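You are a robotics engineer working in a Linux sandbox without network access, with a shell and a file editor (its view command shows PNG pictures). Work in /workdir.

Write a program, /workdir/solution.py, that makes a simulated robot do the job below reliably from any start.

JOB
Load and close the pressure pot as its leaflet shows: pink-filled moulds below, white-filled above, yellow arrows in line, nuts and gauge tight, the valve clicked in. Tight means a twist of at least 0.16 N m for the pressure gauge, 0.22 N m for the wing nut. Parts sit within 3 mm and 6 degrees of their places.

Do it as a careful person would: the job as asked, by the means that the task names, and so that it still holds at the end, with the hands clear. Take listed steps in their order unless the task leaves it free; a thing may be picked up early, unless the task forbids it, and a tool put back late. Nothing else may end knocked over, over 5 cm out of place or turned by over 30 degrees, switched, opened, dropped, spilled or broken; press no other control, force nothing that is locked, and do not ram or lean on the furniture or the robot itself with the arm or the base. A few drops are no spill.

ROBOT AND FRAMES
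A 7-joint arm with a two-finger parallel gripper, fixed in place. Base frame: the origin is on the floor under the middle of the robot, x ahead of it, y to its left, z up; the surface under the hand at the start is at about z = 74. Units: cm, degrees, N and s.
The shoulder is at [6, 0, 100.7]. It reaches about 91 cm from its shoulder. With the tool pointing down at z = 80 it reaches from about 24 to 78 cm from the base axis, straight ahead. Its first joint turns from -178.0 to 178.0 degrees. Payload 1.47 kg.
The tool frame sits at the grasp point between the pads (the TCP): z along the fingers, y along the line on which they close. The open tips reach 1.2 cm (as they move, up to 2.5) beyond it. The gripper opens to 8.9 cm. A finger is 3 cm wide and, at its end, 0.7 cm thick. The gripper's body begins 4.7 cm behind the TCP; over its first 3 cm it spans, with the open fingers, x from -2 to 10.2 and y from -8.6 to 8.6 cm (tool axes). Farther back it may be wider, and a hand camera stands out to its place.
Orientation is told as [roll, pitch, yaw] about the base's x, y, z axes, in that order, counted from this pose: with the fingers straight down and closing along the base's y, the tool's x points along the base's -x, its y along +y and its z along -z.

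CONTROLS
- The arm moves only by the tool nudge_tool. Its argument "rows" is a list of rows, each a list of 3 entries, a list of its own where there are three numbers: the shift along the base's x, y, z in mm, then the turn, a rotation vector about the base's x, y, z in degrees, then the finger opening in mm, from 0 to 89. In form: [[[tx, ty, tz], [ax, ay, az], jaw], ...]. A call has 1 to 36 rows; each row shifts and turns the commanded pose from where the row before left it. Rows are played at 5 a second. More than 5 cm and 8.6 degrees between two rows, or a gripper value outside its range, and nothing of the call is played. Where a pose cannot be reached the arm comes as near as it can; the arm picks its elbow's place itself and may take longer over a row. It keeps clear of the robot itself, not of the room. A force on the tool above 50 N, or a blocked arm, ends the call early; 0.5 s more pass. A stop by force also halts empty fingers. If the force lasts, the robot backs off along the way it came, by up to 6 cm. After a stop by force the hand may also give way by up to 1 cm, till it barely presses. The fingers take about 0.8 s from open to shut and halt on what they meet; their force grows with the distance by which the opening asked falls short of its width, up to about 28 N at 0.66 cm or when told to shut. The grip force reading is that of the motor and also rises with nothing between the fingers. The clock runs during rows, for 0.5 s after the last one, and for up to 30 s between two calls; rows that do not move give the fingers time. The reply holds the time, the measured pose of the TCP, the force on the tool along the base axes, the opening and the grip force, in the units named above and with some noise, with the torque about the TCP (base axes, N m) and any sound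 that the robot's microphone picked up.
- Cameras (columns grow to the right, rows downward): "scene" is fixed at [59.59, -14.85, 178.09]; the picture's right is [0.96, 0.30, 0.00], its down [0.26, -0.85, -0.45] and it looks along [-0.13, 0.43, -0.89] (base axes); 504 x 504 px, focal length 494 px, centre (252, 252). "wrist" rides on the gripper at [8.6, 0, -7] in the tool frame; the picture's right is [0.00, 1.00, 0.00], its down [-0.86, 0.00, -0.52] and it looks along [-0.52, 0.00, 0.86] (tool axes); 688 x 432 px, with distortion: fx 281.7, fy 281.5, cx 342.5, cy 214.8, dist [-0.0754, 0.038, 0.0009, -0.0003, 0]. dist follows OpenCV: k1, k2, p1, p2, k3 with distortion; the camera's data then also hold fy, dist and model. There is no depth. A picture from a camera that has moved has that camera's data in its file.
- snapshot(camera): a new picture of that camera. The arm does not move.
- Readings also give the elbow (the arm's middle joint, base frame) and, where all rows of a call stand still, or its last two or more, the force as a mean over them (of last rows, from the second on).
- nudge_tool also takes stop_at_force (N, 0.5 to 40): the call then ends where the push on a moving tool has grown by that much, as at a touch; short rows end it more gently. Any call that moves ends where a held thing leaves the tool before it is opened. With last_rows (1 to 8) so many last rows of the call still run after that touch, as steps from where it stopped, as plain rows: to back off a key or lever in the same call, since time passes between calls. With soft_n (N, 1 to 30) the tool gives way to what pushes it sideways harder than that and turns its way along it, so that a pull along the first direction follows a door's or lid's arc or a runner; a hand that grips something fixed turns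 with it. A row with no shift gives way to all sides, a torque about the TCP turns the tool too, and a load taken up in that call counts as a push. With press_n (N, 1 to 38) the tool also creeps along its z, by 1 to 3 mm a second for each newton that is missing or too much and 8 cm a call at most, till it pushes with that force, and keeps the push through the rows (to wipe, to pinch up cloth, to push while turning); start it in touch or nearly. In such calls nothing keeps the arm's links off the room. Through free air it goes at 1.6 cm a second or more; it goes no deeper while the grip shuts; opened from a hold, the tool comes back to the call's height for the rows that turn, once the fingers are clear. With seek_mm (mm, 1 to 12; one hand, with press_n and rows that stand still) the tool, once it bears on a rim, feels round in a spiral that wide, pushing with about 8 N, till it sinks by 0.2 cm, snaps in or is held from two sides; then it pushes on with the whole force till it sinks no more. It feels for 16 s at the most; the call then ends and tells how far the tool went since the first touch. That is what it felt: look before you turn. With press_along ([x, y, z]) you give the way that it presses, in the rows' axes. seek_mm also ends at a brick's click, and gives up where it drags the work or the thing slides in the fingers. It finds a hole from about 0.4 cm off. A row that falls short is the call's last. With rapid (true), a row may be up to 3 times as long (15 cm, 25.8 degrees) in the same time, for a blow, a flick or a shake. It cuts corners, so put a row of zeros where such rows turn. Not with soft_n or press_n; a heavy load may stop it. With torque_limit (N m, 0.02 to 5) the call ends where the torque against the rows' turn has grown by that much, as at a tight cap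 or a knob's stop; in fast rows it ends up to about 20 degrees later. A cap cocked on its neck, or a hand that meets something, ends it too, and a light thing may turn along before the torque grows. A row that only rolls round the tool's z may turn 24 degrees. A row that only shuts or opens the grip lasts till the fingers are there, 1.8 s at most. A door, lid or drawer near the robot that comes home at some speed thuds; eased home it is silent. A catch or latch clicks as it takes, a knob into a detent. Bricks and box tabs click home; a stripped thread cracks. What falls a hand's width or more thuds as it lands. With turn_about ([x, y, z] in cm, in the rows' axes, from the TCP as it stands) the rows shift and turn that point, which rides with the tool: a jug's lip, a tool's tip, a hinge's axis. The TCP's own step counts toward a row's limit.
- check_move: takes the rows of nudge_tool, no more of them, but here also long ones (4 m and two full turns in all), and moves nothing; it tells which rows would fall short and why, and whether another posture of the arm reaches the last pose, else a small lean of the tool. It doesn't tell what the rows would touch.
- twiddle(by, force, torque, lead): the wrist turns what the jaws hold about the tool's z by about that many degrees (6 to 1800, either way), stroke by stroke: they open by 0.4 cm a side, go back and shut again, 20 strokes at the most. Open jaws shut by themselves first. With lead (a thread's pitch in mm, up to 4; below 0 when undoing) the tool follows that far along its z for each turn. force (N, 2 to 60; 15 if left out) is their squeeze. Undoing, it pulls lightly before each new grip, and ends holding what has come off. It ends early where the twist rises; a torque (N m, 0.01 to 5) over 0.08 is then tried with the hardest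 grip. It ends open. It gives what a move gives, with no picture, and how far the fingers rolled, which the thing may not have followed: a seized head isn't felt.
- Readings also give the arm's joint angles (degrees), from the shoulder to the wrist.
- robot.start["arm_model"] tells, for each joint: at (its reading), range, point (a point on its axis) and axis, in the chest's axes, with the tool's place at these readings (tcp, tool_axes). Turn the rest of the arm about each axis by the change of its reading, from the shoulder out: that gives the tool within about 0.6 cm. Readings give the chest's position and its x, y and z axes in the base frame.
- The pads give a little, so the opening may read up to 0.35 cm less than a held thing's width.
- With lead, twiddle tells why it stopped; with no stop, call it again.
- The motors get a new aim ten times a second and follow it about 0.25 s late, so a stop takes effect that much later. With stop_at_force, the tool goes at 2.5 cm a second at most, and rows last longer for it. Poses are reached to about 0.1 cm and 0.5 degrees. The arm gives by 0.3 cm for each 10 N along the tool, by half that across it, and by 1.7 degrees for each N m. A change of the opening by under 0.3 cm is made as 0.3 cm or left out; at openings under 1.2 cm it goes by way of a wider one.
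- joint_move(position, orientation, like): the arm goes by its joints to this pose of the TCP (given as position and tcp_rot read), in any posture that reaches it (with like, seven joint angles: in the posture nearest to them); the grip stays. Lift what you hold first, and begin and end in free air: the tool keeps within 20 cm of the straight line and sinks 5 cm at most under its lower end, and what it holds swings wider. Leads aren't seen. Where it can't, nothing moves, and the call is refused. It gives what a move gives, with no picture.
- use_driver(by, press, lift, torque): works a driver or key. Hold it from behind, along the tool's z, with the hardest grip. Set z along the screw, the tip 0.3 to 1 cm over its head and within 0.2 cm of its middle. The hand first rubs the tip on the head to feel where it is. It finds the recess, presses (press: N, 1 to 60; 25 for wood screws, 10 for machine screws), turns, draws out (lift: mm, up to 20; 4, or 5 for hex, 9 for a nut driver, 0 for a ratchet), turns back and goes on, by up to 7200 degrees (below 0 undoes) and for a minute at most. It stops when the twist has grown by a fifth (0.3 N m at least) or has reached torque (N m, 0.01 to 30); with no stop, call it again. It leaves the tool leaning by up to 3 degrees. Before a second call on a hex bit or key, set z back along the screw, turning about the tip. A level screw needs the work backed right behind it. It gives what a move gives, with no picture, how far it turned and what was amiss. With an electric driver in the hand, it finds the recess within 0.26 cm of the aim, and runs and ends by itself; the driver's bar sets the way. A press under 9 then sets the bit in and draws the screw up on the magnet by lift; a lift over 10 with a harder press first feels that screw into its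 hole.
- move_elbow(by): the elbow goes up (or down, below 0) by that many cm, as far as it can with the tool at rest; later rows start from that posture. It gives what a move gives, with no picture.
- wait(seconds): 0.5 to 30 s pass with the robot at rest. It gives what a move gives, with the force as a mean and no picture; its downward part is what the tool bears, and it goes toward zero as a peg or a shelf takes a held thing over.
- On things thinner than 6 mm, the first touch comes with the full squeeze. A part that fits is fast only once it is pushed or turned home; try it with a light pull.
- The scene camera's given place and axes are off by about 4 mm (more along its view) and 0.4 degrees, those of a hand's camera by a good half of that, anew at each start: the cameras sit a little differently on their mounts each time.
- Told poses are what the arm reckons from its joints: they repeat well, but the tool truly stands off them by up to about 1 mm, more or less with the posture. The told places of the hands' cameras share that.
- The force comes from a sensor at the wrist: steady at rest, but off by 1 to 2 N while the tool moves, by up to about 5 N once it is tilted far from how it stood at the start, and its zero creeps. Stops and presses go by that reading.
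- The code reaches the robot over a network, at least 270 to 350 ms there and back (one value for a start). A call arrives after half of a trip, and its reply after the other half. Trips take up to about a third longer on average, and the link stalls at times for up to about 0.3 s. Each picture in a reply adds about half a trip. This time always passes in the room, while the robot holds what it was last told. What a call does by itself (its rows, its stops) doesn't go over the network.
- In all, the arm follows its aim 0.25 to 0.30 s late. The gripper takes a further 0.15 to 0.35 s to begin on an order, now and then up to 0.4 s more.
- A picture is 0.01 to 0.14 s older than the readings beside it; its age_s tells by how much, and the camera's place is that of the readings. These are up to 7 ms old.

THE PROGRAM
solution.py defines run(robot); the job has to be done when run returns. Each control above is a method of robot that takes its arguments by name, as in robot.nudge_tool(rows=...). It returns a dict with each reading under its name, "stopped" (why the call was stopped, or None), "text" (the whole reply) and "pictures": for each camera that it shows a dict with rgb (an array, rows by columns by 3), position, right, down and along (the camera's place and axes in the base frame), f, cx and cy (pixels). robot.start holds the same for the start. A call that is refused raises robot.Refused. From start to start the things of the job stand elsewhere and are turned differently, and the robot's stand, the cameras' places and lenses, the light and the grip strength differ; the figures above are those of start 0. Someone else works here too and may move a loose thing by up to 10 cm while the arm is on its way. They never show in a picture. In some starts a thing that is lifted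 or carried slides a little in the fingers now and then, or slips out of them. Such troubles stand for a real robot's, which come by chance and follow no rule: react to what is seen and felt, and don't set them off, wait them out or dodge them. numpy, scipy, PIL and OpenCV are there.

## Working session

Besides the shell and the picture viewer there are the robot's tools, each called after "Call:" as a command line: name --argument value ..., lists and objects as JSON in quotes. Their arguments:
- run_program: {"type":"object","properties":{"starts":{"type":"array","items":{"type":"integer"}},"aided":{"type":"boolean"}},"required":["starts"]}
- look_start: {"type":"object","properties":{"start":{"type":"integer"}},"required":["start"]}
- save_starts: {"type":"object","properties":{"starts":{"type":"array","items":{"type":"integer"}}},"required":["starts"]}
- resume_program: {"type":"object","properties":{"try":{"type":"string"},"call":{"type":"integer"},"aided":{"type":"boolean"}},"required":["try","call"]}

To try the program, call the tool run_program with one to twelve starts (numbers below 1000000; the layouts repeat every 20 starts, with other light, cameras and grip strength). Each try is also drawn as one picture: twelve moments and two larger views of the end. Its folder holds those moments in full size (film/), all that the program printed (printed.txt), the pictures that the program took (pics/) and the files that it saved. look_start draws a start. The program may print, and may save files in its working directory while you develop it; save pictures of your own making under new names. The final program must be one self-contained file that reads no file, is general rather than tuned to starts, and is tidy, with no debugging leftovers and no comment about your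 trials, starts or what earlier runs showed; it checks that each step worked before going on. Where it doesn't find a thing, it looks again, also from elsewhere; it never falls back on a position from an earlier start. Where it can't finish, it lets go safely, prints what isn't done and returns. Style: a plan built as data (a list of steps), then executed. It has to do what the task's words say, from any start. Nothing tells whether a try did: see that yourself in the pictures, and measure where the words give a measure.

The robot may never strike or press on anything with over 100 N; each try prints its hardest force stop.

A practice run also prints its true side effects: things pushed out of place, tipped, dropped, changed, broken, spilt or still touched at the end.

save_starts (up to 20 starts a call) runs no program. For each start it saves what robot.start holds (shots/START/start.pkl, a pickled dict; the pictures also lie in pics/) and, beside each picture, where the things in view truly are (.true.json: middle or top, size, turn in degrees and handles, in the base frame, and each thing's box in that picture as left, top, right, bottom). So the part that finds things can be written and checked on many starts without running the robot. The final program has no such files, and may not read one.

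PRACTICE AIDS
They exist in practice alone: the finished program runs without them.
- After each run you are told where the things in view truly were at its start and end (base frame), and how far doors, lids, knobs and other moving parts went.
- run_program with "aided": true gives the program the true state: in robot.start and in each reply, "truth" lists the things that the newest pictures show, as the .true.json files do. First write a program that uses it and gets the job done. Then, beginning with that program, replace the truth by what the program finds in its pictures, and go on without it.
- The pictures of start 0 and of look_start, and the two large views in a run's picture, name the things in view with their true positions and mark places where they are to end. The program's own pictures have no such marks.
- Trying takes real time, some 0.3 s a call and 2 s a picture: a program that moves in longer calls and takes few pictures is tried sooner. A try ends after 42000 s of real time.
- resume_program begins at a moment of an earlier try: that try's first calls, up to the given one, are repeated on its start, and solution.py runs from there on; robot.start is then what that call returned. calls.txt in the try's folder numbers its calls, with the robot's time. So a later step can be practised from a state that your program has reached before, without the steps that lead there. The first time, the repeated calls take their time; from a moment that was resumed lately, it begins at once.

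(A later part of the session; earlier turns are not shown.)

```bash
cd /workdir; ls; ls src dev runs 2>/dev/null; wc -l src/*.py; cat src/1_geometry.py src/2_shapes.py src/3_parts.py
```

```text
dev
pics
runs
shots
solution.py
src
start0
tools.py
view
dev:
collect.py
data.py
g0.pkl
g1.pkl
geo2.py
geo_fit.py
leaf1.pkl
leaf11.pkl
leaf13.pkl
leaf17.pkl
leaf18.pkl
leaf2.pkl
leaf3.pkl
leaf4.pkl
leaf5.pkl
leaf7.pkl
leaf8.pkl
leaf9.pkl
lg.sh
src.py
truth.py
v
x_kin.py
x_lib.py

runs:
002_start18
003_start0
004_start0
005_start0
006_start0
007_start0
008_start0
009_start0
010_start0
011_start0
012_start0
013_start13
014_start1
014_start11
014_start17
014_start18
014_start2
014_start3
014_start4
014_start5
014_start7
014_start8
014_start9

src:
1_geometry.py
2_shapes.py
3_parts.py
4_arm.py
5_vision.py
6_room.py
7_planner.py
8_scene.py
  116 src/1_geometry.py
  117 src/2_shapes.py
  132 src/3_parts.py
  123 src/4_arm.py
  300 src/5_vision.py
  130 src/6_room.py
   64 src/7_planner.py
  141 src/8_scene.py
 1123 total
"""Load and close the pressure pot.

Poses are 4x4 matrices in the robot's base frame, in centimetres and degrees. Each part has one
shape description, from which the program finds it in pictures and keeps the hand clear of it.
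The job itself is the list PLAN at the end of the file.
"""
from collections import namedtuple
from copy import copy
from functools import lru_cache

import cv2
import numpy as np
from scipy.ndimage import binary_fill_holes, distance_transform_edt, map_coordinates
from scipy.spatial.transform import Rotation

TABLE = 74.0
X, Y, Z = np.eye(3)


class Trouble(Exception):
    """A step did not work as intended."""


# ---------------------------------------------------------------- geometry

def shift(x=0.0, y=0.0, z=0.0):
    """A translation; the arguments may be arrays."""
    x, y, z = np.broadcast_arrays(x, y, z)
    pose = np.tile(np.eye(4), x.shape + (1, 1))
    pose[..., :3, 3] = np.stack([x, y, z], -1)
    return pose


def spin(vector):
    """A rotation by a rotation vector, or by each of several."""
    vector = np.asarray(vector, float)
    pose = np.tile(np.eye(4), vector.shape[:-1] + (1, 1))
    turned = Rotation.from_rotvec(vector.reshape(-1, 3), degrees=True).as_matrix()
    pose[..., :3, :3] = turned.reshape(vector.shape[:-1] + (3, 3))
    return pose


def turn(axis, angle):
    return spin(np.multiply.outer(angle, axis))


def small_move(values):
    """The pose for three shifts and three turns."""
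    return shift(*values[:3]) @ spin(values[3:])


def inverse(pose):
    return np.linalg.inv(pose)


def place_of(pose):
    return pose[..., :3, 3]


def rotation_vector(pose):
    return Rotation.from_matrix(pose[..., :3, :3]).as_rotvec(degrees=True)


def carry(pose, points):
    """Points (n, 3) taken along by a pose, or by each of several."""
    return points @ np.swapaxes(pose[..., :3, :3], -1, -2) + pose[..., None, :3, 3]


def raised(pose, height):
    return shift(z=height) @ pose


def turned_in_place(pose, vector):
    """The pose turned about its own origin by a rotation vector in base axes."""
    result = spin(vector) @ pose
    result[..., :3, 3] = place_of(pose)
    return result


def between(start, end, count):
    """Evenly spaced poses from start (left out) to end."""
    share = np.arange(1, count + 1)[:, None] / count
    poses = spin(share * rotation_vector(end @ inverse(start))) @ start
    poses[:, :3, 3] = place_of(start) + share * (place_of(end) - place_of(start))
    return poses


def length(vector):
    return np.linalg.norm(vector, axis=-1)


def unit(vector):
    return vector / np.maximum(length(vector), 1e-9)[..., None]


def apart(one, other):
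    return length(place_of(one) - place_of(other))


def angle_between(one, other):
    return np.degrees(np.arccos(np.clip(np.sum(unit(one) * unit(other), -1), -1, 1)))


def heading(vector):
    return np.degrees(np.arctan2(vector[..., 1], vector[..., 0]))


def wrapped(angle, period=360):
    return (angle + period / 2) % period - period / 2


def grid(*axes):
    """All combinations of the given values, one flat array for each axis."""
    return [values.ravel() for values in np.meshgrid(*axes, indexing='ij')]


# ---------------------------------------------------------------- shapes

def circle(radius, x=0.0, y=0.0):
    angles = np.linspace(0, 2 * np.pi, 24 if radius < 1.5 else 72, endpoint=False)
    return np.c_[x + radius * np.cos(angles), y + radius * np.sin(angles)]


def oval(half_x, half_y, x=0.0, power=3.25):
    rays = circle(2.0) * np.sqrt([half_x, half_y])
    size = np.sum(np.abs(rays / [half_x, half_y]) ** power, 1) ** (1 / power)
    return rays / size[:, None] + [x, 0]


def rectangle(x0, x1, half_y):
    return np.array([[x0, -half_y], [x1, -half_y], [x1, half_y], [x0, half_y]], float)


def arrow(tail, point):
    return np.array([[tail, -2.25], [point, 0], [tail, 2.25]])


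def along_outline(outline, spacing):
    """Points along a closed outline, and the index of the side that each lies on."""
    sides = np.roll(outline, -1, 0) - outline
    counts = np.ceil(length(sides) / spacing).astype(int)
    side = np.repeat(np.arange(len(outline)), counts)
    share = np.concatenate([(np.arange(n) + 0.5) / n for n in counts])
    return outline[side] + share[:, None] * sides[side], side


def outward_normals(outline):
    sides = np.roll(outline, -1, 0) - outline
    return unit(np.c_[sides[:, 1], -sides[:, 0]])


def inside(outline, points):
    """Which points lie in a convex, anticlockwise outline."""
    normals = outward_normals(outline)
    return np.all(points @ normals.T <= np.sum(outline * normals, 1) + 1e-6, 1)


class Solid:
    """A prism from z0 to z1, perhaps with a hole through it.

    `edge` names the picture channel in which it is brighter than its surroundings;
    `flat` says that only its top face shows so.
    """

    def __init__(self, outline, z0, z1, colour=None, edge=None, hole=None, flat=False, frame=np.eye(4)):
        self.outline, self.hole, self.frame = np.array(outline, float), hole, frame
        self.z0, self.z1, self.colour, self.edge, self.flat = z0, z1, colour, edge, flat or z1 - z0 < 0.05

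    def covers(self, points):
        covered = inside(self.outline, points)
        return covered if self.hole is None else covered & ~inside(self.hole, points)

    def skin(self, spacing):
        """Points all over the surface."""
        low, high = self.outline.min(0), self.outline.max(0)
        face = np.c_[tuple(grid(*[np.arange(a + spacing / 2, b, spacing) for a, b in zip(low, high)]))]
        face = face[self.covers(face)]
        rim = [along_outline(line, spacing)[0] for line in (self.outline, self.hole) if line is not None]
        rim = np.vstack(rim + [self.outline])
        if len(self.outline) > 12:
            rim = rim[np.unique(np.round(rim / spacing * 1.5), axis=0, return_index=True)[1]]
        levels = np.linspace(self.z0, self.z1, int((self.z1 - self.z0) / spacing) + 2)
        layers = [(face, self.z0), (face, self.z1)] + [(rim, z) for z in levels]
        return carry(self.frame, np.vstack([np.c_[flat, np.full(len(flat), z)] for flat, z in layers]))


def skin_of(solids, spacing):
    return np.vstack([solid.skin(spacing) for solid in solids])


# ---------------------------------------------------------------- the hand

HAND_DOWN = np.diag([-1.0, 1.0, -1.0, 1.0])
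CAMERA = shift(8.6, 0, -7) @ turn(Y, -31.1) @ turn(Z, 90)
PAD_HALF = 1.55
WIDE_OPEN = 8.9


def tip_reach(opening):
    """How far the fingertips stand beyond the TCP; they swing on an arc."""
    return np.sqrt(5.5 ** 2 - (opening / 2 - 0.9) ** 2) - 3.0


def slab(profile, half_x, side=1):
    """A piece of the hand, from its (y, z) profile and half thickness."""
    points = np.array(profile, float) * [side, 1]
    return Solid(cv2.convexHull(points.astype(np.float32))[:, 0], -half_x, half_x, frame=spin(unit(X + Y + Z) * 120))


def finger_solids(opening):
    y, z = opening / 2, tip_reach(opening)
    pieces = [([(y, z), (y + 0.7, z), (y + 0.7, z - 4.1), (y, z - 4.1)], PAD_HALF),
              ([(y + 0.7, z - 1.0), (y + 1.25, z - 1.1), (y + 1.4, z - 4.6), (y + 0.3, z - 4.6)], 0.95),
              ([(y + 1.3, z - 3.2), (y + 3.3, z - 5.5), (5.3 + 0.84 * y, -4.7 - 0.5 * y), (5.3 + 0.84 * y, -9.6),
                (1.5, -7.6), (y + 0.3, z - 4.6)], 1.5)]
    return [slab(profile, half, side) for profile, half in pieces for side in (1, -1)]


BODY = [Solid(oval(2.6, 5.0), -7.0, -4.6), Solid(oval(3.4, 5.2), -11.0, -7.0), Solid(circle(4.3), -21.0, -11.0),
        Solid(rectangle(-5.5, -2.5, 1.8), -12.0, -8.0), Solid(rectangle(3.0, 9.5, 1.5), -12.5, -9.5),
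        Solid(rectangle(-1.4, 1.4, 1.3), -2.8, 0.2, frame=CAMERA)]


@lru_cache(None)
def hand_skin(opening, closing_to=None):
    """Points all over the hand, with the fingertips also where they come to when it closes."""
    fingers = finger_solids(opening)
    points = skin_of(fingers[4:] + BODY, 0.8)
    points = points[np.unique(np.round(points / 0.9), axis=0, return_index=True)[1]]
    pads = fingers[:4] + ([] if closing_to is None else finger_solids(closing_to)[:2])
    return np.vstack([skin_of(pads, 0.6), points])


# ---------------------------------------------------------------- the parts

Grip = namedtuple('Grip', 'pose width opening squeeze cost final')
"""A way to hold a part: the tool's pose in the part's frame, the jaws' openings, and whether it serves to fit it."""

UPRIGHT = np.eye(4)
ALL_ROUND = range(0, 360, 15)


def pinches(point, width, opening, yaws, tilts, reach, rest=UPRIGHT, squeeze=0.0, cost=0.0, final=True, offset=0.0):
    """Grips from above on a resting part, with the fingertips `reach` lower than the pinched point.

    At yaw 0 the jaws close along y; a tilt above 0 leans the hand so that its camera comes on top.
    """
    grips = []
    for yaw, tilt in zip(*grid(yaws, tilts)):
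        sine, cosine = abs(np.sin(np.radians(tilt))), np.cos(np.radians(tilt))
        depth = min(reach / (sine + cosine), PAD_HALF)
        on_pad = shift(np.sign(tilt) * (PAD_HALF - depth) + offset, 0, depth - tip_reach(width))
        pose = inverse(rest) @ shift(*point) @ turn(Z, yaw) @ turn(Y, tilt) @ HAND_DOWN @ on_pad
        grips.append(Grip(pose, width, opening, squeeze, cost + abs(tilt) / (60 if tilt > 0 else 40), final))
    return grips


def wall_pinches(radius, height, width, opening, reach):
    grips = pinches((0, radius, height), width, opening, (0, 180), (0, 20, 40), reach)
    return [grip._replace(pose=turn(Z, yaw) @ grip.pose, final=grip.cost < 0.5) for yaw in ALL_ROUND for grip in grips]


class Kind:
    """A kind of thing. Its origin is the middle of its underside as assembled, with z up.

    `rests` are the ways in which it may lie on the table, `stages` those in which it can be put down,
    and `period` is the turn about z after which it is the same again (0: any).
    """

    def __init__(self, name, solids, grips=(), period=360, rests=(UPRIGHT,), stages=None):
        self.name, self.solids, self.grips, self.period = name, solids, grips, period
        self.rests, self.stages = rests, stages or rests
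        self.skin = skin_of(solids, 0.15)
        self.rough_skin = skin_of(solids, 0.7)
        self.middle = (self.skin.min(0) + self.skin.max(0)) / 2
        self.radius = length(self.skin - self.middle).max()


STUDS = [(5.8, 7.8), (-5.8, -7.8), (-5.8, 7.8), (5.8, -7.8)]
PLATE_TOP, DISC_TOP, STUD_TOP, SHELF_TOP, LID_TOP, PORT_TOP = 1.05, 1.72, 10.8, 3.0, 0.5, 1.95
TRAY_X, PORT_Y = 3.3, 4.6
LEGS = [(x, y) for x in (1.6, -1.6) for y in (5.7, -5.7)]


def tray_rims(z):
    return [Solid(oval(2.36, 4.56, x), z, z + 0.3, 'black', 'dark', oval(2.1, 4.3, x)) for x in (TRAY_X, -TRAY_X)]


def lying(height):
    return shift(z=height) @ turn(X, 90)


BASE = Kind(
    'base',
    [Solid(rectangle(-8, 9.2, 9.2), 0, PLATE_TOP, 'blue', 'blue', flat=True),
     Solid(arrow(7.76, 9.17), PLATE_TOP, PLATE_TOP + 0.02, 'yellow', 'yellow'),
     Solid(circle(6.9), PLATE_TOP, DISC_TOP, 'grey')] + tray_rims(DISC_TOP)
    + [Solid(circle(0.74, x, y), DISC_TOP, DISC_TOP + 0.3, 'black', 'dark', circle(0.44, x, y)) for x, y in LEGS]
    + [Solid(circle(0.4, x, y), PLATE_TOP, STUD_TOP) for x, y in STUDS])
FILLS = (1.9, -1.9)
ACROSS = dict(width=3.85, opening=4.7, yaws=(90, 270), squeeze=3.45)
MOULD = Kind(
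    'mould',
    [Solid(oval(1.92, 4.1), 0, 1.6, 'magenta', 'magenta')]
    + [Solid(circle(1.42, 0, y), 1.58, 1.61, 'fill', 'green') for y in FILLS],
    [grip for y in (0, 2.5, -2.5) for grip in pinches((0, y, 1.1), tilts=(0, 15, 30), reach=0.6, cost=abs(y) / 5, **ACROSS)]
    + pinches((0, 0, 1.0), tilts=(-25, 30, 45), reach=0.8, final=False, **ACROSS)
    + pinches((0, 0, 1.0), 8.25, WIDE_OPEN, (0, 180), (0, 20, 40), 0.8, squeeze=7.8, cost=2, final=False), 180)
SHELF = Kind(
    'shelf',
    [Solid(circle(6.6), SHELF_TOP - 0.3, SHELF_TOP, 'white', 'blue', flat=True),
     Solid(circle(0.62), SHELF_TOP, 5.7, 'black', 'dark')] + tray_rims(SHELF_TOP)
    + [Solid(circle(0.35, x, y), 0, SHELF_TOP - 0.3) for x, y in LEGS],
    pinches((0, 0, 4.9), 1.25, 3.0, ALL_ROUND, (0, 15, 30), 1.2), 180)
BARREL = Kind(
    'barrel', [Solid(circle(7.6), 0, 7.5, 'glass', 'glass', circle(7.0))], wall_pinches(7.25, 6.6, 0.72, 2.2, 1.0), 0)
SEAL = Kind(
    'seal', [Solid(circle(8.2), 0, 1.08, 'red', 'red', circle(6.88), flat=True)], wall_pinches(7.5, 0.7, 1.42, 2.8, 0.55), 0)
LID = Kind(
    'lid',
    [Solid(rectangle(-8, 8, 9.2), 0, LID_TOP, 'blue', 'blue', flat=True),
     Solid(arrow(6.52, 7.93), LID_TOP, LID_TOP + 0.02, 'yellow', 'yellow'),
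     Solid(circle(1.18), LID_TOP, 2.8, 'black', 'yellow')]
    + [Solid(circle(0.9, 0, y), LID_TOP, PORT_TOP, 'brass', 'yellow', circle(0.38, 0, y), True) for y in (PORT_Y, -PORT_Y)]
    + [Solid(circle(0.48, x, y), LID_TOP - 0.02, LID_TOP, None, 'yellow') for x, y in STUDS],
    pinches((0, 0, 2.0), 2.37, 3.8, ALL_ROUND, (0, 15, 30), 1.2))
WING = np.array([(0.75, 0.3), (1.65, 0.75), (1.9, 1.85), (1.7, 2.15), (1.1, 2.2), (0.72, 1.2)])
NUT_FLAT, VALVE_FLAT, GAUGE_FLAT = lying(0.8), lying(1.1), lying(2.1)
NUT = Kind(
    'wing nut',
    [Solid(circle(0.76), 0, 1.2, 'steel', 'steel')]
    + [Solid(WING, -0.22, 0.22, 'steel', 'steel', frame=turn(Z, yaw) @ turn(X, 90)) for yaw in (0, 180)],
    pinches((0, 0, 0.8), 1.55, 3.0, (0, 180), (0,), 0.55) + pinches((0, 0, 0.8), 1.55, 3.0, (0, 180), (15, 30), 0.6)
    + pinches((0, -1.85, 0.8), 3.8, 5.0, (90, 270), (-25, 0, 20, 35, 48, 60), 0.67, NUT_FLAT, final=False)
    + pinches((0, -1.1, 0.8), 2.2, 3.6, (0, 180), (0,), 0.67, NUT_FLAT, cost=0.7, final=False),
    180, (UPRIGHT, NUT_FLAT))
VALVE = Kind(
    'valve',
    [Solid(circle(0.35), 0, 1.05, 'brass', 'yellow'), Solid(circle(0.86), 1.05, 2.3, 'brass', 'yellow'),
     Solid(circle(1.08), 2.3, 3.85, 'red', 'red')],
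    pinches((0, -3.05, 1.1), 2.17, 3.6, (90, 270), (-30, -15, 0, 15, 30, 45, 58), 0.95, VALVE_FLAT)
    + pinches((0, -1.95, 1.1), 3.9, 5.1, (0, 180), (0, 20, 35, 50), 0.95, VALVE_FLAT, cost=0.7, final=False),
    0, (VALVE_FLAT,))
GAUGE = Kind(
    'gauge',
    [Solid(circle(0.35), 0, 0.9, None, 'yellow'), Solid(circle(0.65), 0.9, 1.8, 'brass'),
     Solid(circle(2.1), 1.8, 3.68, 'black', 'dark'), Solid(circle(1.86), 3.68, 3.7, 'white', 'light')],
    pinches((0, 0, 2.9), 4.12, 5.4, ALL_ROUND, (0, 15, 30, 45), 1.0)
    + pinches((0, -2.75, 2.1), 4.12, 5.4, (90, 270), (-30, -15, 0, 15, 30, 45, 58), 1.1, GAUGE_FLAT, cost=0.3),
    0, (UPRIGHT, GAUGE_FLAT), (GAUGE_FLAT,))
BLOCK = Kind('drilled block', [Solid(rectangle(-6, 6, 2.5), 0, 1.8, 'wood', 'wood')], period=180)
LEAFLET = Kind('leaflet', [Solid(rectangle(0, 30, 21), 0, 0.04, 'white', 'steel', frame=turn(Y, -62))])


class Thing:
    """One thing on the table. `seat` is its place in the pot once it sits there."""

    def __init__(self, kind, pose=None):
        self.kind, self.pose, self.seat, self.pinkness = kind, pose, None, 0.0

    @property
    def middle(self):
        return carry(self.pose, self.kind.middle[None])[0]
```

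```bash
cd /workdir; cat src/4_arm.py src/5_vision.py
```

```text
# ---------------------------------------------------------------- the arm

class Chain:
    """Kinematics of the arm. The third joint is held, which keeps the elbow up."""

    def __init__(self, start):
        model = start['arm_model']
        chest = shift(*start['chest position'])
        chest[:3, :3] = Rotation.from_matrix(np.transpose(start['chest axes'])).as_matrix()
        self.tool = shift(*model['tcp'])
        self.tool[:3, :3] = Rotation.from_matrix(np.transpose(model['tool_axes'])).as_matrix()
        self.tool = chest @ self.tool
        self.at, self.limits = np.array(model['at']), np.array(model['range'])
        self.points = carry(chest, np.array(model['point']))
        self.axes = unit(np.array(model['axis']) @ chest[:3, :3].T)
        self.shoulder = self.points[0]
        bends = np.tile(self.at, (180, 1))
        bends[:, 3] = np.linspace(*self.limits[3], 180)
        self.limits[3, 0] = bends[length(self.forward(bends)[1][:, 5] - self.shoulder).argmax(), 3]

    def forward(self, joints):
        """Tool poses, joint places and joint axes for each row of joint angles."""
        angles = np.radians(joints - self.at)[..., None, None]
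        cross = np.cross(np.eye(3), self.axes[:, None])
        steps = np.tile(np.eye(4), joints.shape + (1, 1))
        steps[..., :3, :3] = np.eye(3) + np.sin(angles) * cross + (1 - np.cos(angles)) * (cross @ cross)
        steps[..., :3, 3] = self.points - (steps[..., :3, :3] @ self.points[..., None])[..., 0]
        for joint in range(1, 7):
            steps[:, joint] = steps[:, joint - 1] @ steps[:, joint]
        places = (steps[..., :3, :3] @ self.points[..., None])[..., 0] + place_of(steps)
        return steps[:, 6] @ self.tool, places, (steps[..., :3, :3] @ self.axes[..., None])[..., 0]

    def first_guess(self, poses):
        joints = np.tile([0.0, 20, 0, 80, 0, 60, 0], (len(poses), 1))
        joints[:, 0] = heading(place_of(poses) - 24.7 * poses[:, :3, 2] - self.shoulder)
        tool = self.forward(joints)[0]
        swing = unit(np.cross(poses[:, :3, 2], tool[:, :3, 2])) * angle_between(poses[:, :3, 2], tool[:, :3, 2])[:, None]
        joints[:, 6] = heading((inverse(tool) @ spin(swing) @ poses)[:, :3, 0])
        return joints

    def solve(self, poses, near=None):
        """Joint angles for tool poses, and the degrees that each posture has to spare (below 0: out of reach)."""
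        joints = self.first_guess(poses) if near is None else np.tile(near, (len(poses), 1)).astype(float)
        miss = np.zeros(len(poses))
        busy = np.arange(len(poses))
        for _ in range(40):
            tool, places, axes = self.forward(joints[busy])
            twist = rotation_vector(poses[busy, :3, :3] @ np.swapaxes(tool[:, :3, :3], 1, 2))
            error = np.c_[place_of(poses[busy]) - place_of(tool), 20 * np.radians(twist)]
            slopes = np.concatenate([np.cross(axes, place_of(tool)[:, None] - places), 20 * axes], 2)
            slopes[:, 2] = 0
            gram = np.swapaxes(slopes, 1, 2) @ slopes + 0.5 * np.eye(6)
            step = np.degrees(slopes @ np.linalg.solve(gram, error[..., None]))[..., 0]
            joints[busy] += step * np.minimum(1, 20 / (np.abs(step).max(1, keepdims=True) + 1e-9))
            joints[:, 3] = np.maximum(joints[:, 3], self.limits[3, 0] + 3)
            miss[busy] = length(error)
            busy = busy[miss[busy] > 0.01]
            if not len(busy):
                break
        if near is None:
            joints[:, 6] = wrapped(joints[:, 6])
        spare = np.minimum(joints - self.limits[:, 0], self.limits[:, 1] - joints).min(1)
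        return joints, np.where(miss < 0.05, spare, -1.0)


class Arm:
    """The robot's controls. Keeps the commanded pose (`aim`) beside the measured one (`pose`)."""

    def __init__(self, robot):
        self.robot = robot
        self.chain = Chain(robot.start)
        self.jaw = WIDE_OPEN
        self.read(robot.start)
        self.aim = self.pose

    def read(self, reply):
        self.pose = shift(*reply['position'])
        self.pose[:3, :3] = Rotation.from_euler('xyz', reply['tcp_rot'], degrees=True).as_matrix() @ HAND_DOWN[:3, :3]
        self.joints = np.array(reply['joint angles'], float)
        self.force, self.torque = np.array(reply['ft_force']), np.array(reply['ft_torque'])
        self.width = reply['grip_width']
        self.stopped = reply.get('stopped')
        self.text = reply.get('text', '')

    def follow(self, poses, **options):
        """Goes through the poses, one row each. True if no stop came on the way."""
        for first in range(0, len(poses), 36):
            part = np.array(poses[first:first + 36])
            before = np.concatenate([[self.aim], part[:-1]])
            shifts, turns = 10 * (place_of(part) - place_of(before)), rotation_vector(part @ inverse(before))
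            rows = [[s.round(4).tolist(), t.round(5).tolist(), 10 * float(self.jaw)] for s, t in zip(shifts, turns)]
            self.read(self.robot.nudge_tool(rows=rows, **options))
            self.aim = self.pose if self.stopped or 'press_n' in options else part[-1]
            if self.stopped:
                return False
        return True

    def steps_to(self, start, goal, step=3.0):
        turning = length(rotation_vector(goal @ inverse(start)))
        return between(start, goal, int(max(apart(start, goal) / step, turning / 7)) + 1)

    def go(self, goal, step=3.0, **options):
        return self.follow(self.steps_to(self.aim, goal, step), **options)

    def swing(self, goal, joints):
        """Goes to the goal by the joints. True if no stop came on the way."""
        angles = Rotation.from_matrix((goal @ HAND_DOWN)[:3, :3]).as_euler('xyz', degrees=True)
        self.read(self.robot.joint_move(position=place_of(goal).tolist(), orientation=angles.tolist(),
                                        like=joints.tolist()))
        self.aim = self.pose if self.stopped else goal
        return not self.stopped

    def set_jaw(self, opening):
        self.jaw = float(np.clip(opening, 0, WIDE_OPEN))
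        self.follow([self.aim])

    def rest(self, seconds=0.5):
        self.read(self.robot.wait(seconds=seconds))

    def picture(self, camera='wrist'):
        return self.robot.snapshot(camera=camera)['pictures'][camera]


# ---------------------------------------------------------------- seeing

# Each colour as (low, high, softness) of log red/green, log blue/green and log brightness, counted from the table's.
COLOURS = {
    'table': ((-0.008, 0.015, 0.012), (-0.025, 0.02, 0.025), (-0.9, 0.5, 0.2)),
    'steel': ((-0.09, -0.03, 0.02), (0.085, 0.19, 0.03), (-0.9, 0.7, 0.2)),
    'glass': ((-0.08, -0.028, 0.01), (-0.02, 0.045, 0.015), (-0.5, 0.5, 0.2)),
    'white': ((-0.09, 0.0, 0.03), (0.08, 0.2, 0.03), (-0.1, 1.0, 0.15)),
    'grey': ((-0.11, -0.04, 0.04), (0.1, 0.2, 0.04), (-0.6, 0.6, 0.2)),
    'black': ((-0.2, 0.05, 0.06), (0.0, 0.3, 0.08), (-4.0, -0.8, 0.3)),
    'blue': ((-0.6, -0.2, 0.05), (0.38, 0.8, 0.08), (-1.5, 0.4, 0.2)),
    'magenta': ((0.4, 1.4, 0.15), (0.6, 1.6, 0.15), (-1.6, 0.4, 0.2)),
    'fill': ((-0.08, 0.36, 0.06), (0.08, 0.36, 0.05), (-0.3, 1.0, 0.2)),
    'pink': ((0.17, 0.4, 0.06), (0.18, 0.36, 0.06), (-0.4, 0.6, 0.2)),
    'red': ((0.5, 1.4, 0.15), (-0.2, 0.12, 0.08), (-1.6, 0.3, 0.2)),
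    'yellow': ((0.0, 0.18, 0.08), (-1.5, -0.4, 0.15), (-0.6, 0.5, 0.2)),
    'brass': ((0.0, 0.3, 0.1), (-1.3, -0.35, 0.12), (-1.6, 0.5, 0.2)),
    'wood': ((0.14, 0.24, 0.03), (-0.32, -0.15, 0.04), (-1.1, 0.0, 0.2)),
}
# Each edge channel as weights of red, green and blue, scaled so that a clear edge is a step of about 1.
CHANNELS = {
    'blue': (-3, 0, 3), 'yellow': (1.5, 1.5, -3), 'magenta': (1.5, -3, 1.5), 'green': (-1, 2, -1), 'red': (3, -3, 0),
    'dark': (-1, -1, -1), 'light': (1, 1, 1), 'steel': (-10, 0, 10), 'glass': (-30, 25, 5), 'wood': (5, 0, -5),
}


def tones(rgb):
    level = np.log(cv2.GaussianBlur(rgb.astype(np.float32), (0, 0), 0.9) + 8)
    return np.dstack([level[..., 0] - level[..., 1], level[..., 2] - level[..., 1], np.log(np.exp(level).mean(2))])


def table_tone(pictures):
    """The commonest bright colour in the pictures, which is the table's."""
    pixels = np.vstack([tones(picture['rgb'])[:260:2, ::2].reshape(-1, 3) for picture in pictures])
    pixels = pixels[pixels[:, 2] > np.median(pixels[:, 2]) - 0.5]
    counts, reds, blues = np.histogram2d(pixels[:, 0], pixels[:, 1], 200, [(-0.4, 0.6), (-0.7, 0.3)])
    red, blue = np.unravel_index(cv2.GaussianBlur(counts, (0, 0), 1.5).argmax(), counts.shape)
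    return np.median(pixels[length(pixels[:, :2] - [reds[red], blues[blue]]) < 0.025], 0)


class Eye:
    """What is learnt about the wrist camera: the table's colour in it, and how far it sits off its told place."""

    def __init__(self, pictures):
        self.table_tone = table_tone(pictures)
        tint = np.exp([self.table_tone[0], 0, self.table_tone[1]])
        self.table_rgb = (tint / tint.mean() * np.exp(self.table_tone[2]) - 8).astype(np.float32)
        self.mount = np.eye(4)


class View:
    """One picture of the wrist camera."""

    def __init__(self, picture, eye, opening):
        self.picture, self.eye, self.cache = picture, eye, {}
        self.told = shift(*picture['position'])
        axes = np.transpose([picture['right'], picture['down'], picture['along']])
        self.told[:3, :3] = Rotation.from_matrix(axes).as_matrix()
        self.tones = tones(picture['rgb']) - eye.table_tone
        self.open = np.pad(np.ones(np.subtract(self.tones.shape[:2], 6), np.float32), 3)
        self.hide(finger_solids(opening) + BODY[:1], inverse(CAMERA @ eye.mount))

    @property
    def camera(self):
        return self.told @ self.eye.mount

    def pixels(self, local):
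        """Where points given in the camera's axes show in the picture."""
        lens = self.picture
        k1, k2, p1, p2, k3 = lens['dist']
        depth = np.maximum(local[..., 2], 0.01)
        x, y = np.clip(local[..., 0] / depth, -3, 3), np.clip(local[..., 1] / depth, -3, 3)
        r = x * x + y * y
        gain = 1 + r * (k1 + r * (k2 + r * k3))
        return np.stack([lens['cx'] + lens['f'] * (x * gain + 2 * p1 * x * y + p2 * (r + 2 * x * x)),
                         lens['cy'] + lens['fy'] * (y * gain + 2 * p2 * x * y + p1 * (r + 2 * y * y))], -1)

    def project(self, points):
        return self.pixels(carry(inverse(self.camera), points))

    def hide(self, solids, pose):
        """Leaves out the pixels that the solids cover; the pose is given in the camera's axes."""
        covered = np.zeros(self.open.shape, np.uint8)
        for solid in solids:
            corners = self.pixels(carry(pose, solid.skin(2.0)))
            cv2.fillConvexPoly(covered, cv2.convexHull(np.clip(corners, -2000, 2000).astype(np.int32)), 1)
        self.open = self.open * (1 - cv2.dilate(covered, np.ones((5, 5))))

    def without(self, things):
        view = copy(self)
        for thing in things:
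            view.hide(thing.kind.solids, inverse(self.camera) @ thing.pose)
        return view

    def likeness(self, colour):
        if colour not in self.cache:
            low, high, softness = np.transpose(COLOURS[colour])
            excess = np.maximum(np.maximum(low - self.tones, self.tones - high), 0) / softness
            self.cache[colour] = np.exp(-0.5 * np.sum(excess ** 2, 2)).astype(np.float32)
        return self.cache[colour]

    def share(self, colour, points):
        """How well the points have the colour; None if most of them are hidden."""
        at = self.project(points).T[::-1]
        shown = map_coordinates(self.open, at, order=0)
        return None if shown.mean() < 0.5 else np.average(map_coordinates(self.likeness(colour), at, order=1), weights=shown)

    def channel(self, name):
        if (name,) not in self.cache:
            plain = self.picture['rgb'] / self.eye.table_rgb @ np.array(CHANNELS[name], np.float32)
            self.cache[name,] = cv2.GaussianBlur(plain, (0, 0), 1.5 if name == 'glass' else 0.7)
        return self.cache[name,]


@lru_cache(None)
def top_marks(kind, rest):
    """What a resting thing shows from above: for each colour, the points that have it."""
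    cell = 0.1 if kind.radius < 5 else 0.2
    solids = [solid for solid in kind.solids if solid.colour]
    skins = [carry(kind.rests[rest] @ shift(*-kind.middle * [1, 1, 0]), solid.skin(0.7 * cell)) for solid in solids]
    points, owner = np.vstack(skins), np.repeat(np.arange(len(skins)), [len(skin) for skin in skins])
    order = np.argsort(points[:, 2], kind='stable')
    half = int((np.abs(points[:, :2]).max() + 2) / cell)
    rows, columns = np.transpose(np.round(points[order, :2] / cell).astype(int) + half)
    top, height = np.full((2 * half + 1,) * 2, -1), np.zeros((2 * half + 1,) * 2)
    top[rows, columns], height[rows, columns] = owner[order], points[order, 2]
    gap, nearest = distance_transform_edt(~binary_fill_holes(top >= 0), cell, return_indices=True)
    names = np.where(top >= 0, np.array([solid.colour for solid in solids])[top], '')
    names = np.where((gap > 0.2) & (gap < 0.7 + kind.radius / 15), 'table', names)
    height = height[tuple(nearest)]
    spots = np.dstack([(np.indices(top.shape).transpose(1, 2, 0) - half) * cell, height])
    return {name: spots[(names == name) & (height < 8)] for name in np.unique(names) if name}


class TopMap:
    """Several views laid over each other as a map seen from above, for any colour and height."""

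    def __init__(self, views, low, high, cell):
        self.views, self.low, self.cell = views, np.array(low[:2], float), cell
        self.spots = np.stack(np.meshgrid(*[np.arange(a, b, cell) for a, b in zip(low[:2], high[:2])], indexing='ij'), -1)
        self.pixels, self.layers = {}, {}

    def layer(self, colour, height):
        if height not in self.pixels:
            points = np.dstack([self.spots, np.full(self.spots.shape[:2], TABLE + height)])
            self.pixels[height] = [view.project(points.reshape(-1, 3)).reshape(self.spots.shape).astype(np.float32)
                                   for view in self.views]
        if (colour, height) not in self.layers:
            pairs = list(zip(self.views, self.pixels[height]))
            seen = sum(cv2.remap(view.open, at, None, cv2.INTER_LINEAR) for view, at in pairs)
            alike = sum(cv2.remap(view.likeness(colour) * view.open, at, None, cv2.INTER_LINEAR) for view, at in pairs)
            self.layers[colour, height] = (alike + 0.002) / (seen + 0.01)
        return self.layers[colour, height]

    def share(self, colour, points):
        """For each spot of the map, how well the points have the colour if they are put there."""
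        half = int(np.abs(points[:, :2]).max() / self.cell) + 1
        index = np.round(points[:, :2] / self.cell).astype(int) + half
        spacing = 0.4 if np.ptp(points[:, 2]) < 3 else 2.0
        levels = np.round(points[:, 2] / spacing) * spacing
        total = 0
        for level in np.unique(levels):
            kernel = np.zeros((2 * half + 1,) * 2, np.float32)
            np.add.at(kernel, tuple(index[levels == level].T), 1 / len(points))
            total = total + cv2.filter2D(self.layer(colour, round(level, 1)), -1, kernel, borderType=cv2.BORDER_CONSTANT)
        return total

    def search(self, kind, count=1, floor=0.0, yaws=None):
        """The best places for a kind of thing that rests `floor` over the table, as (score, pose)."""
        best = np.zeros(self.spots.shape[:2], np.float32)
        choice, trials = np.zeros(best.shape, int), []
        for rest, lie in enumerate(kind.rests):
            period = kind.period if abs(lie[2, 2]) > 0.9 else 360
            step = np.clip(150 * self.cell / kind.radius, 3, 15)
            for yaw in np.linspace(0, period, int(period / step) + 1, endpoint=False) if yaws is None else yaws:
                move = shift(z=floor) @ turn(Z, yaw)
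                shares = [self.share(colour, carry(move, points)) for colour, points in top_marks(kind, rest).items()]
                score = np.exp(np.mean(np.log(np.maximum(shares, 0) + 0.01), 0))
                choice[score > best], best = len(trials), np.maximum(best, score)
                trials.append(move @ lie @ shift(*-kind.middle * [1, 1, 0]))
        found = []
        for _ in range(count):
            spot = np.unravel_index(best.argmax(), best.shape)
            found.append((float(best[spot]), shift(*self.spots[spot], TABLE) @ trials[choice[spot]]))
            best[length(self.spots - self.spots[spot]) < 2.5 + kind.radius / 4] = 0
        return found


Fit = namedtuple('Fit', 'pose support samples')
Edges = namedtuple('Edges', 'points tangents face_a face_b outward channel')


def solid_edges(solid, spacing):
    """Groups of (points, tangent, one face's normal, the other's, outward direction) along a solid's edges."""
    for line, sign in ((solid.outline, 1), (solid.hole, -1)):
        if line is None:
            continue
        normals = np.c_[sign * outward_normals(line), np.zeros(len(line))]
        flat, side = along_outline(line, spacing)
        top, bottom = (np.c_[flat, np.full(len(flat), z)] for z in (solid.z1, solid.z0))
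        wall, run = normals[side], np.cross(Z, normals[side])
        if solid.flat:
            yield top, run, Z, 0 * Z, wall
        elif sign < 0:
            yield top, run, -wall, 0 * Z, wall
            yield bottom, run, wall, 0 * Z, wall
        else:
            yield top, run, Z, wall, wall + Z
            yield bottom, run, -Z, wall, wall - Z
            before = np.roll(normals, 1, 0)
            for z in np.arange(solid.z0 + 0.15, solid.z1 - 0.1, spacing):
                yield np.c_[line, np.full(len(line), z)], Z, before, normals, before + normals


@lru_cache(None)
def edges_of(kind):
    """Samples of a kind's edges. One shows as an outline where just one of its two faces looks at the camera."""
    pieces = []
    for solid in (solid for solid in kind.solids if solid.edge):
        for points, *directions in solid_edges(solid, min(0.6, kind.radius / 12)):
            directions = [np.broadcast_to(d, points.shape) @ solid.frame[:3, :3].T for d in directions]
            points = carry(solid.frame, points)
            bare = np.ones(len(points), bool)
            for other in (other for other in kind.solids if other is not solid and other.colour == solid.colour):
                beside = carry(inverse(other.frame), points + 0.08 * unit(directions[-1]))
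                bare &= ~(other.covers(beside[:, :2]) & (beside[:, 2] > other.z0) & (beside[:, 2] < other.z1))
            pieces.append([field[bare] for field in (points, *directions, np.full(len(points), solid.edge))])
    return Edges(*map(np.concatenate, zip(*pieces)))


def trace_edges(kind, pose, view, reach):
    """Looks for each outline sample within `reach` pixels of where the pose puts it.

    Gives the samples, where they were found, the normals of the search and the steps in brightness.
    """
    edges = edges_of(kind)
    sight = place_of(inverse(pose) @ view.camera) - edges.points
    shown = np.flatnonzero((np.sum(sight * edges.face_a, 1) > 0) != (np.sum(sight * edges.face_b, 1) > 0))
    at = view.project(carry(pose, edges.points[shown]))
    free = map_coordinates(view.open, at.T[::-1], order=0) > 0
    shown, at = shown[free], at[free]
    along = unit(view.project(carry(pose, edges.points[shown] + 0.01 * edges.tangents[shown])) - at)
    normals = along[:, ::-1] * [1, -1]
    normals *= np.sign(np.sum((view.project(carry(pose, edges.points[shown] + 0.01 * edges.outward[shown])) - at) * normals, 1))[:, None]
    offsets = np.arange(-reach - 1.5, reach + 1.51, 0.25)
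    lines = at[:, None, None] + offsets[:, None, None] * normals[:, None, None] + np.array([-1.2, 0, 1.2])[:, None] * along[:, None, None]
    profiles = np.zeros((len(shown), len(offsets)))
    for name in np.unique(edges.channel[shown]):
        mine = edges.channel[shown] == name
        profiles[mine] = map_coordinates(view.channel(name), np.moveaxis(lines[mine], -1, 0)[::-1], order=1, mode='nearest').mean(2)
    steps, offsets = profiles[:, :-10] - profiles[:, 10:], offsets[5:-5]
    peak = (steps * (1 - 0.3 * (offsets / reach) ** 2)).argmax(1) if len(shown) else np.zeros(0, int)
    near = np.exp(-0.5 * ((offsets - offsets[peak, None]) / 1.0) ** 2) * np.maximum(steps, 1e-6) ** 4
    found = at + (near @ offsets / near.sum(1))[:, None] * normals
    strength = np.where((peak > 0) & (peak < len(offsets) - 1), steps[np.arange(len(shown)), peak], 0)
    return edges.points[shown], found, normals, np.clip((strength - 0.1) / 0.3, 0, 1)


ON_TABLE = (1.0, 1.0, 0.0, 0.0, 0.0, 10.0)
FREE = (1.0, 1.0, 1.0, 8.0, 8.0, 10.0)
MOUNT_PLAY = (0.3, 0.3, 0.3, 0.3, 0.3, 0.3)


def fit_edges(kind, pose, views, play=ON_TABLE, pivot=None, reaches=(7, 4, 2.5, 2), calibrate=False):
    """Moves the pose till the kind's outlines lie on those in the views.

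    `play` tells how far it may shift and turn along the axes of `pivot`; with `calibrate` the camera's mount
    is fitted too. Gives the pose, the share of the outline that the views confirm, and the samples in view.
    """
    pivot = shift(*carry(pose, kind.middle[None])[0]) if pivot is None else pivot
    eye, start = views[0].eye, inverse(pivot) @ pose
    scales = np.r_[play, MOUNT_PLAY if calibrate else ()]
    values = np.zeros(len(scales))

    def apply(values):
        if calibrate:
            eye.mount = small_move(values[6:] * scales[6:])
        return pivot @ small_move(values[:6] * scales[:6]) @ start

    def misses(values, traces):
        pose = apply(values)
        return np.concatenate([np.sum((view.project(carry(pose, points)) - found) * normals, 1)
                               for view, (points, found, normals, _) in zip(views, traces)])

    for reach in reaches:
        traces = [trace_edges(kind, apply(values), view, reach) for view in views]
        trust = np.concatenate([trace[3] for trace in traces])
        if len(trust) < 8:
            return Fit(pose, 0.0, 0)
        now = misses(values, traces)
        slopes = np.transpose([misses(values + 0.01 * probe, traces) - now for probe in np.eye(len(values))]) / 0.01
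        change = np.zeros(len(values))
        for spread in np.geomspace(reach / 2, max(reach / 6, 0.5), 6):
            weights = trust / (1 + ((now + slopes @ change) / spread) ** 2)
            change = -np.linalg.solve((slopes.T * weights) @ slopes + 2 * np.eye(len(values)), (slopes.T * weights) @ now + 2 * values)
        values = values + change
    support = np.mean(trust * (np.abs(misses(values, traces)) < 1.2))
    return Fit(apply(values), float(support), len(trust))
```

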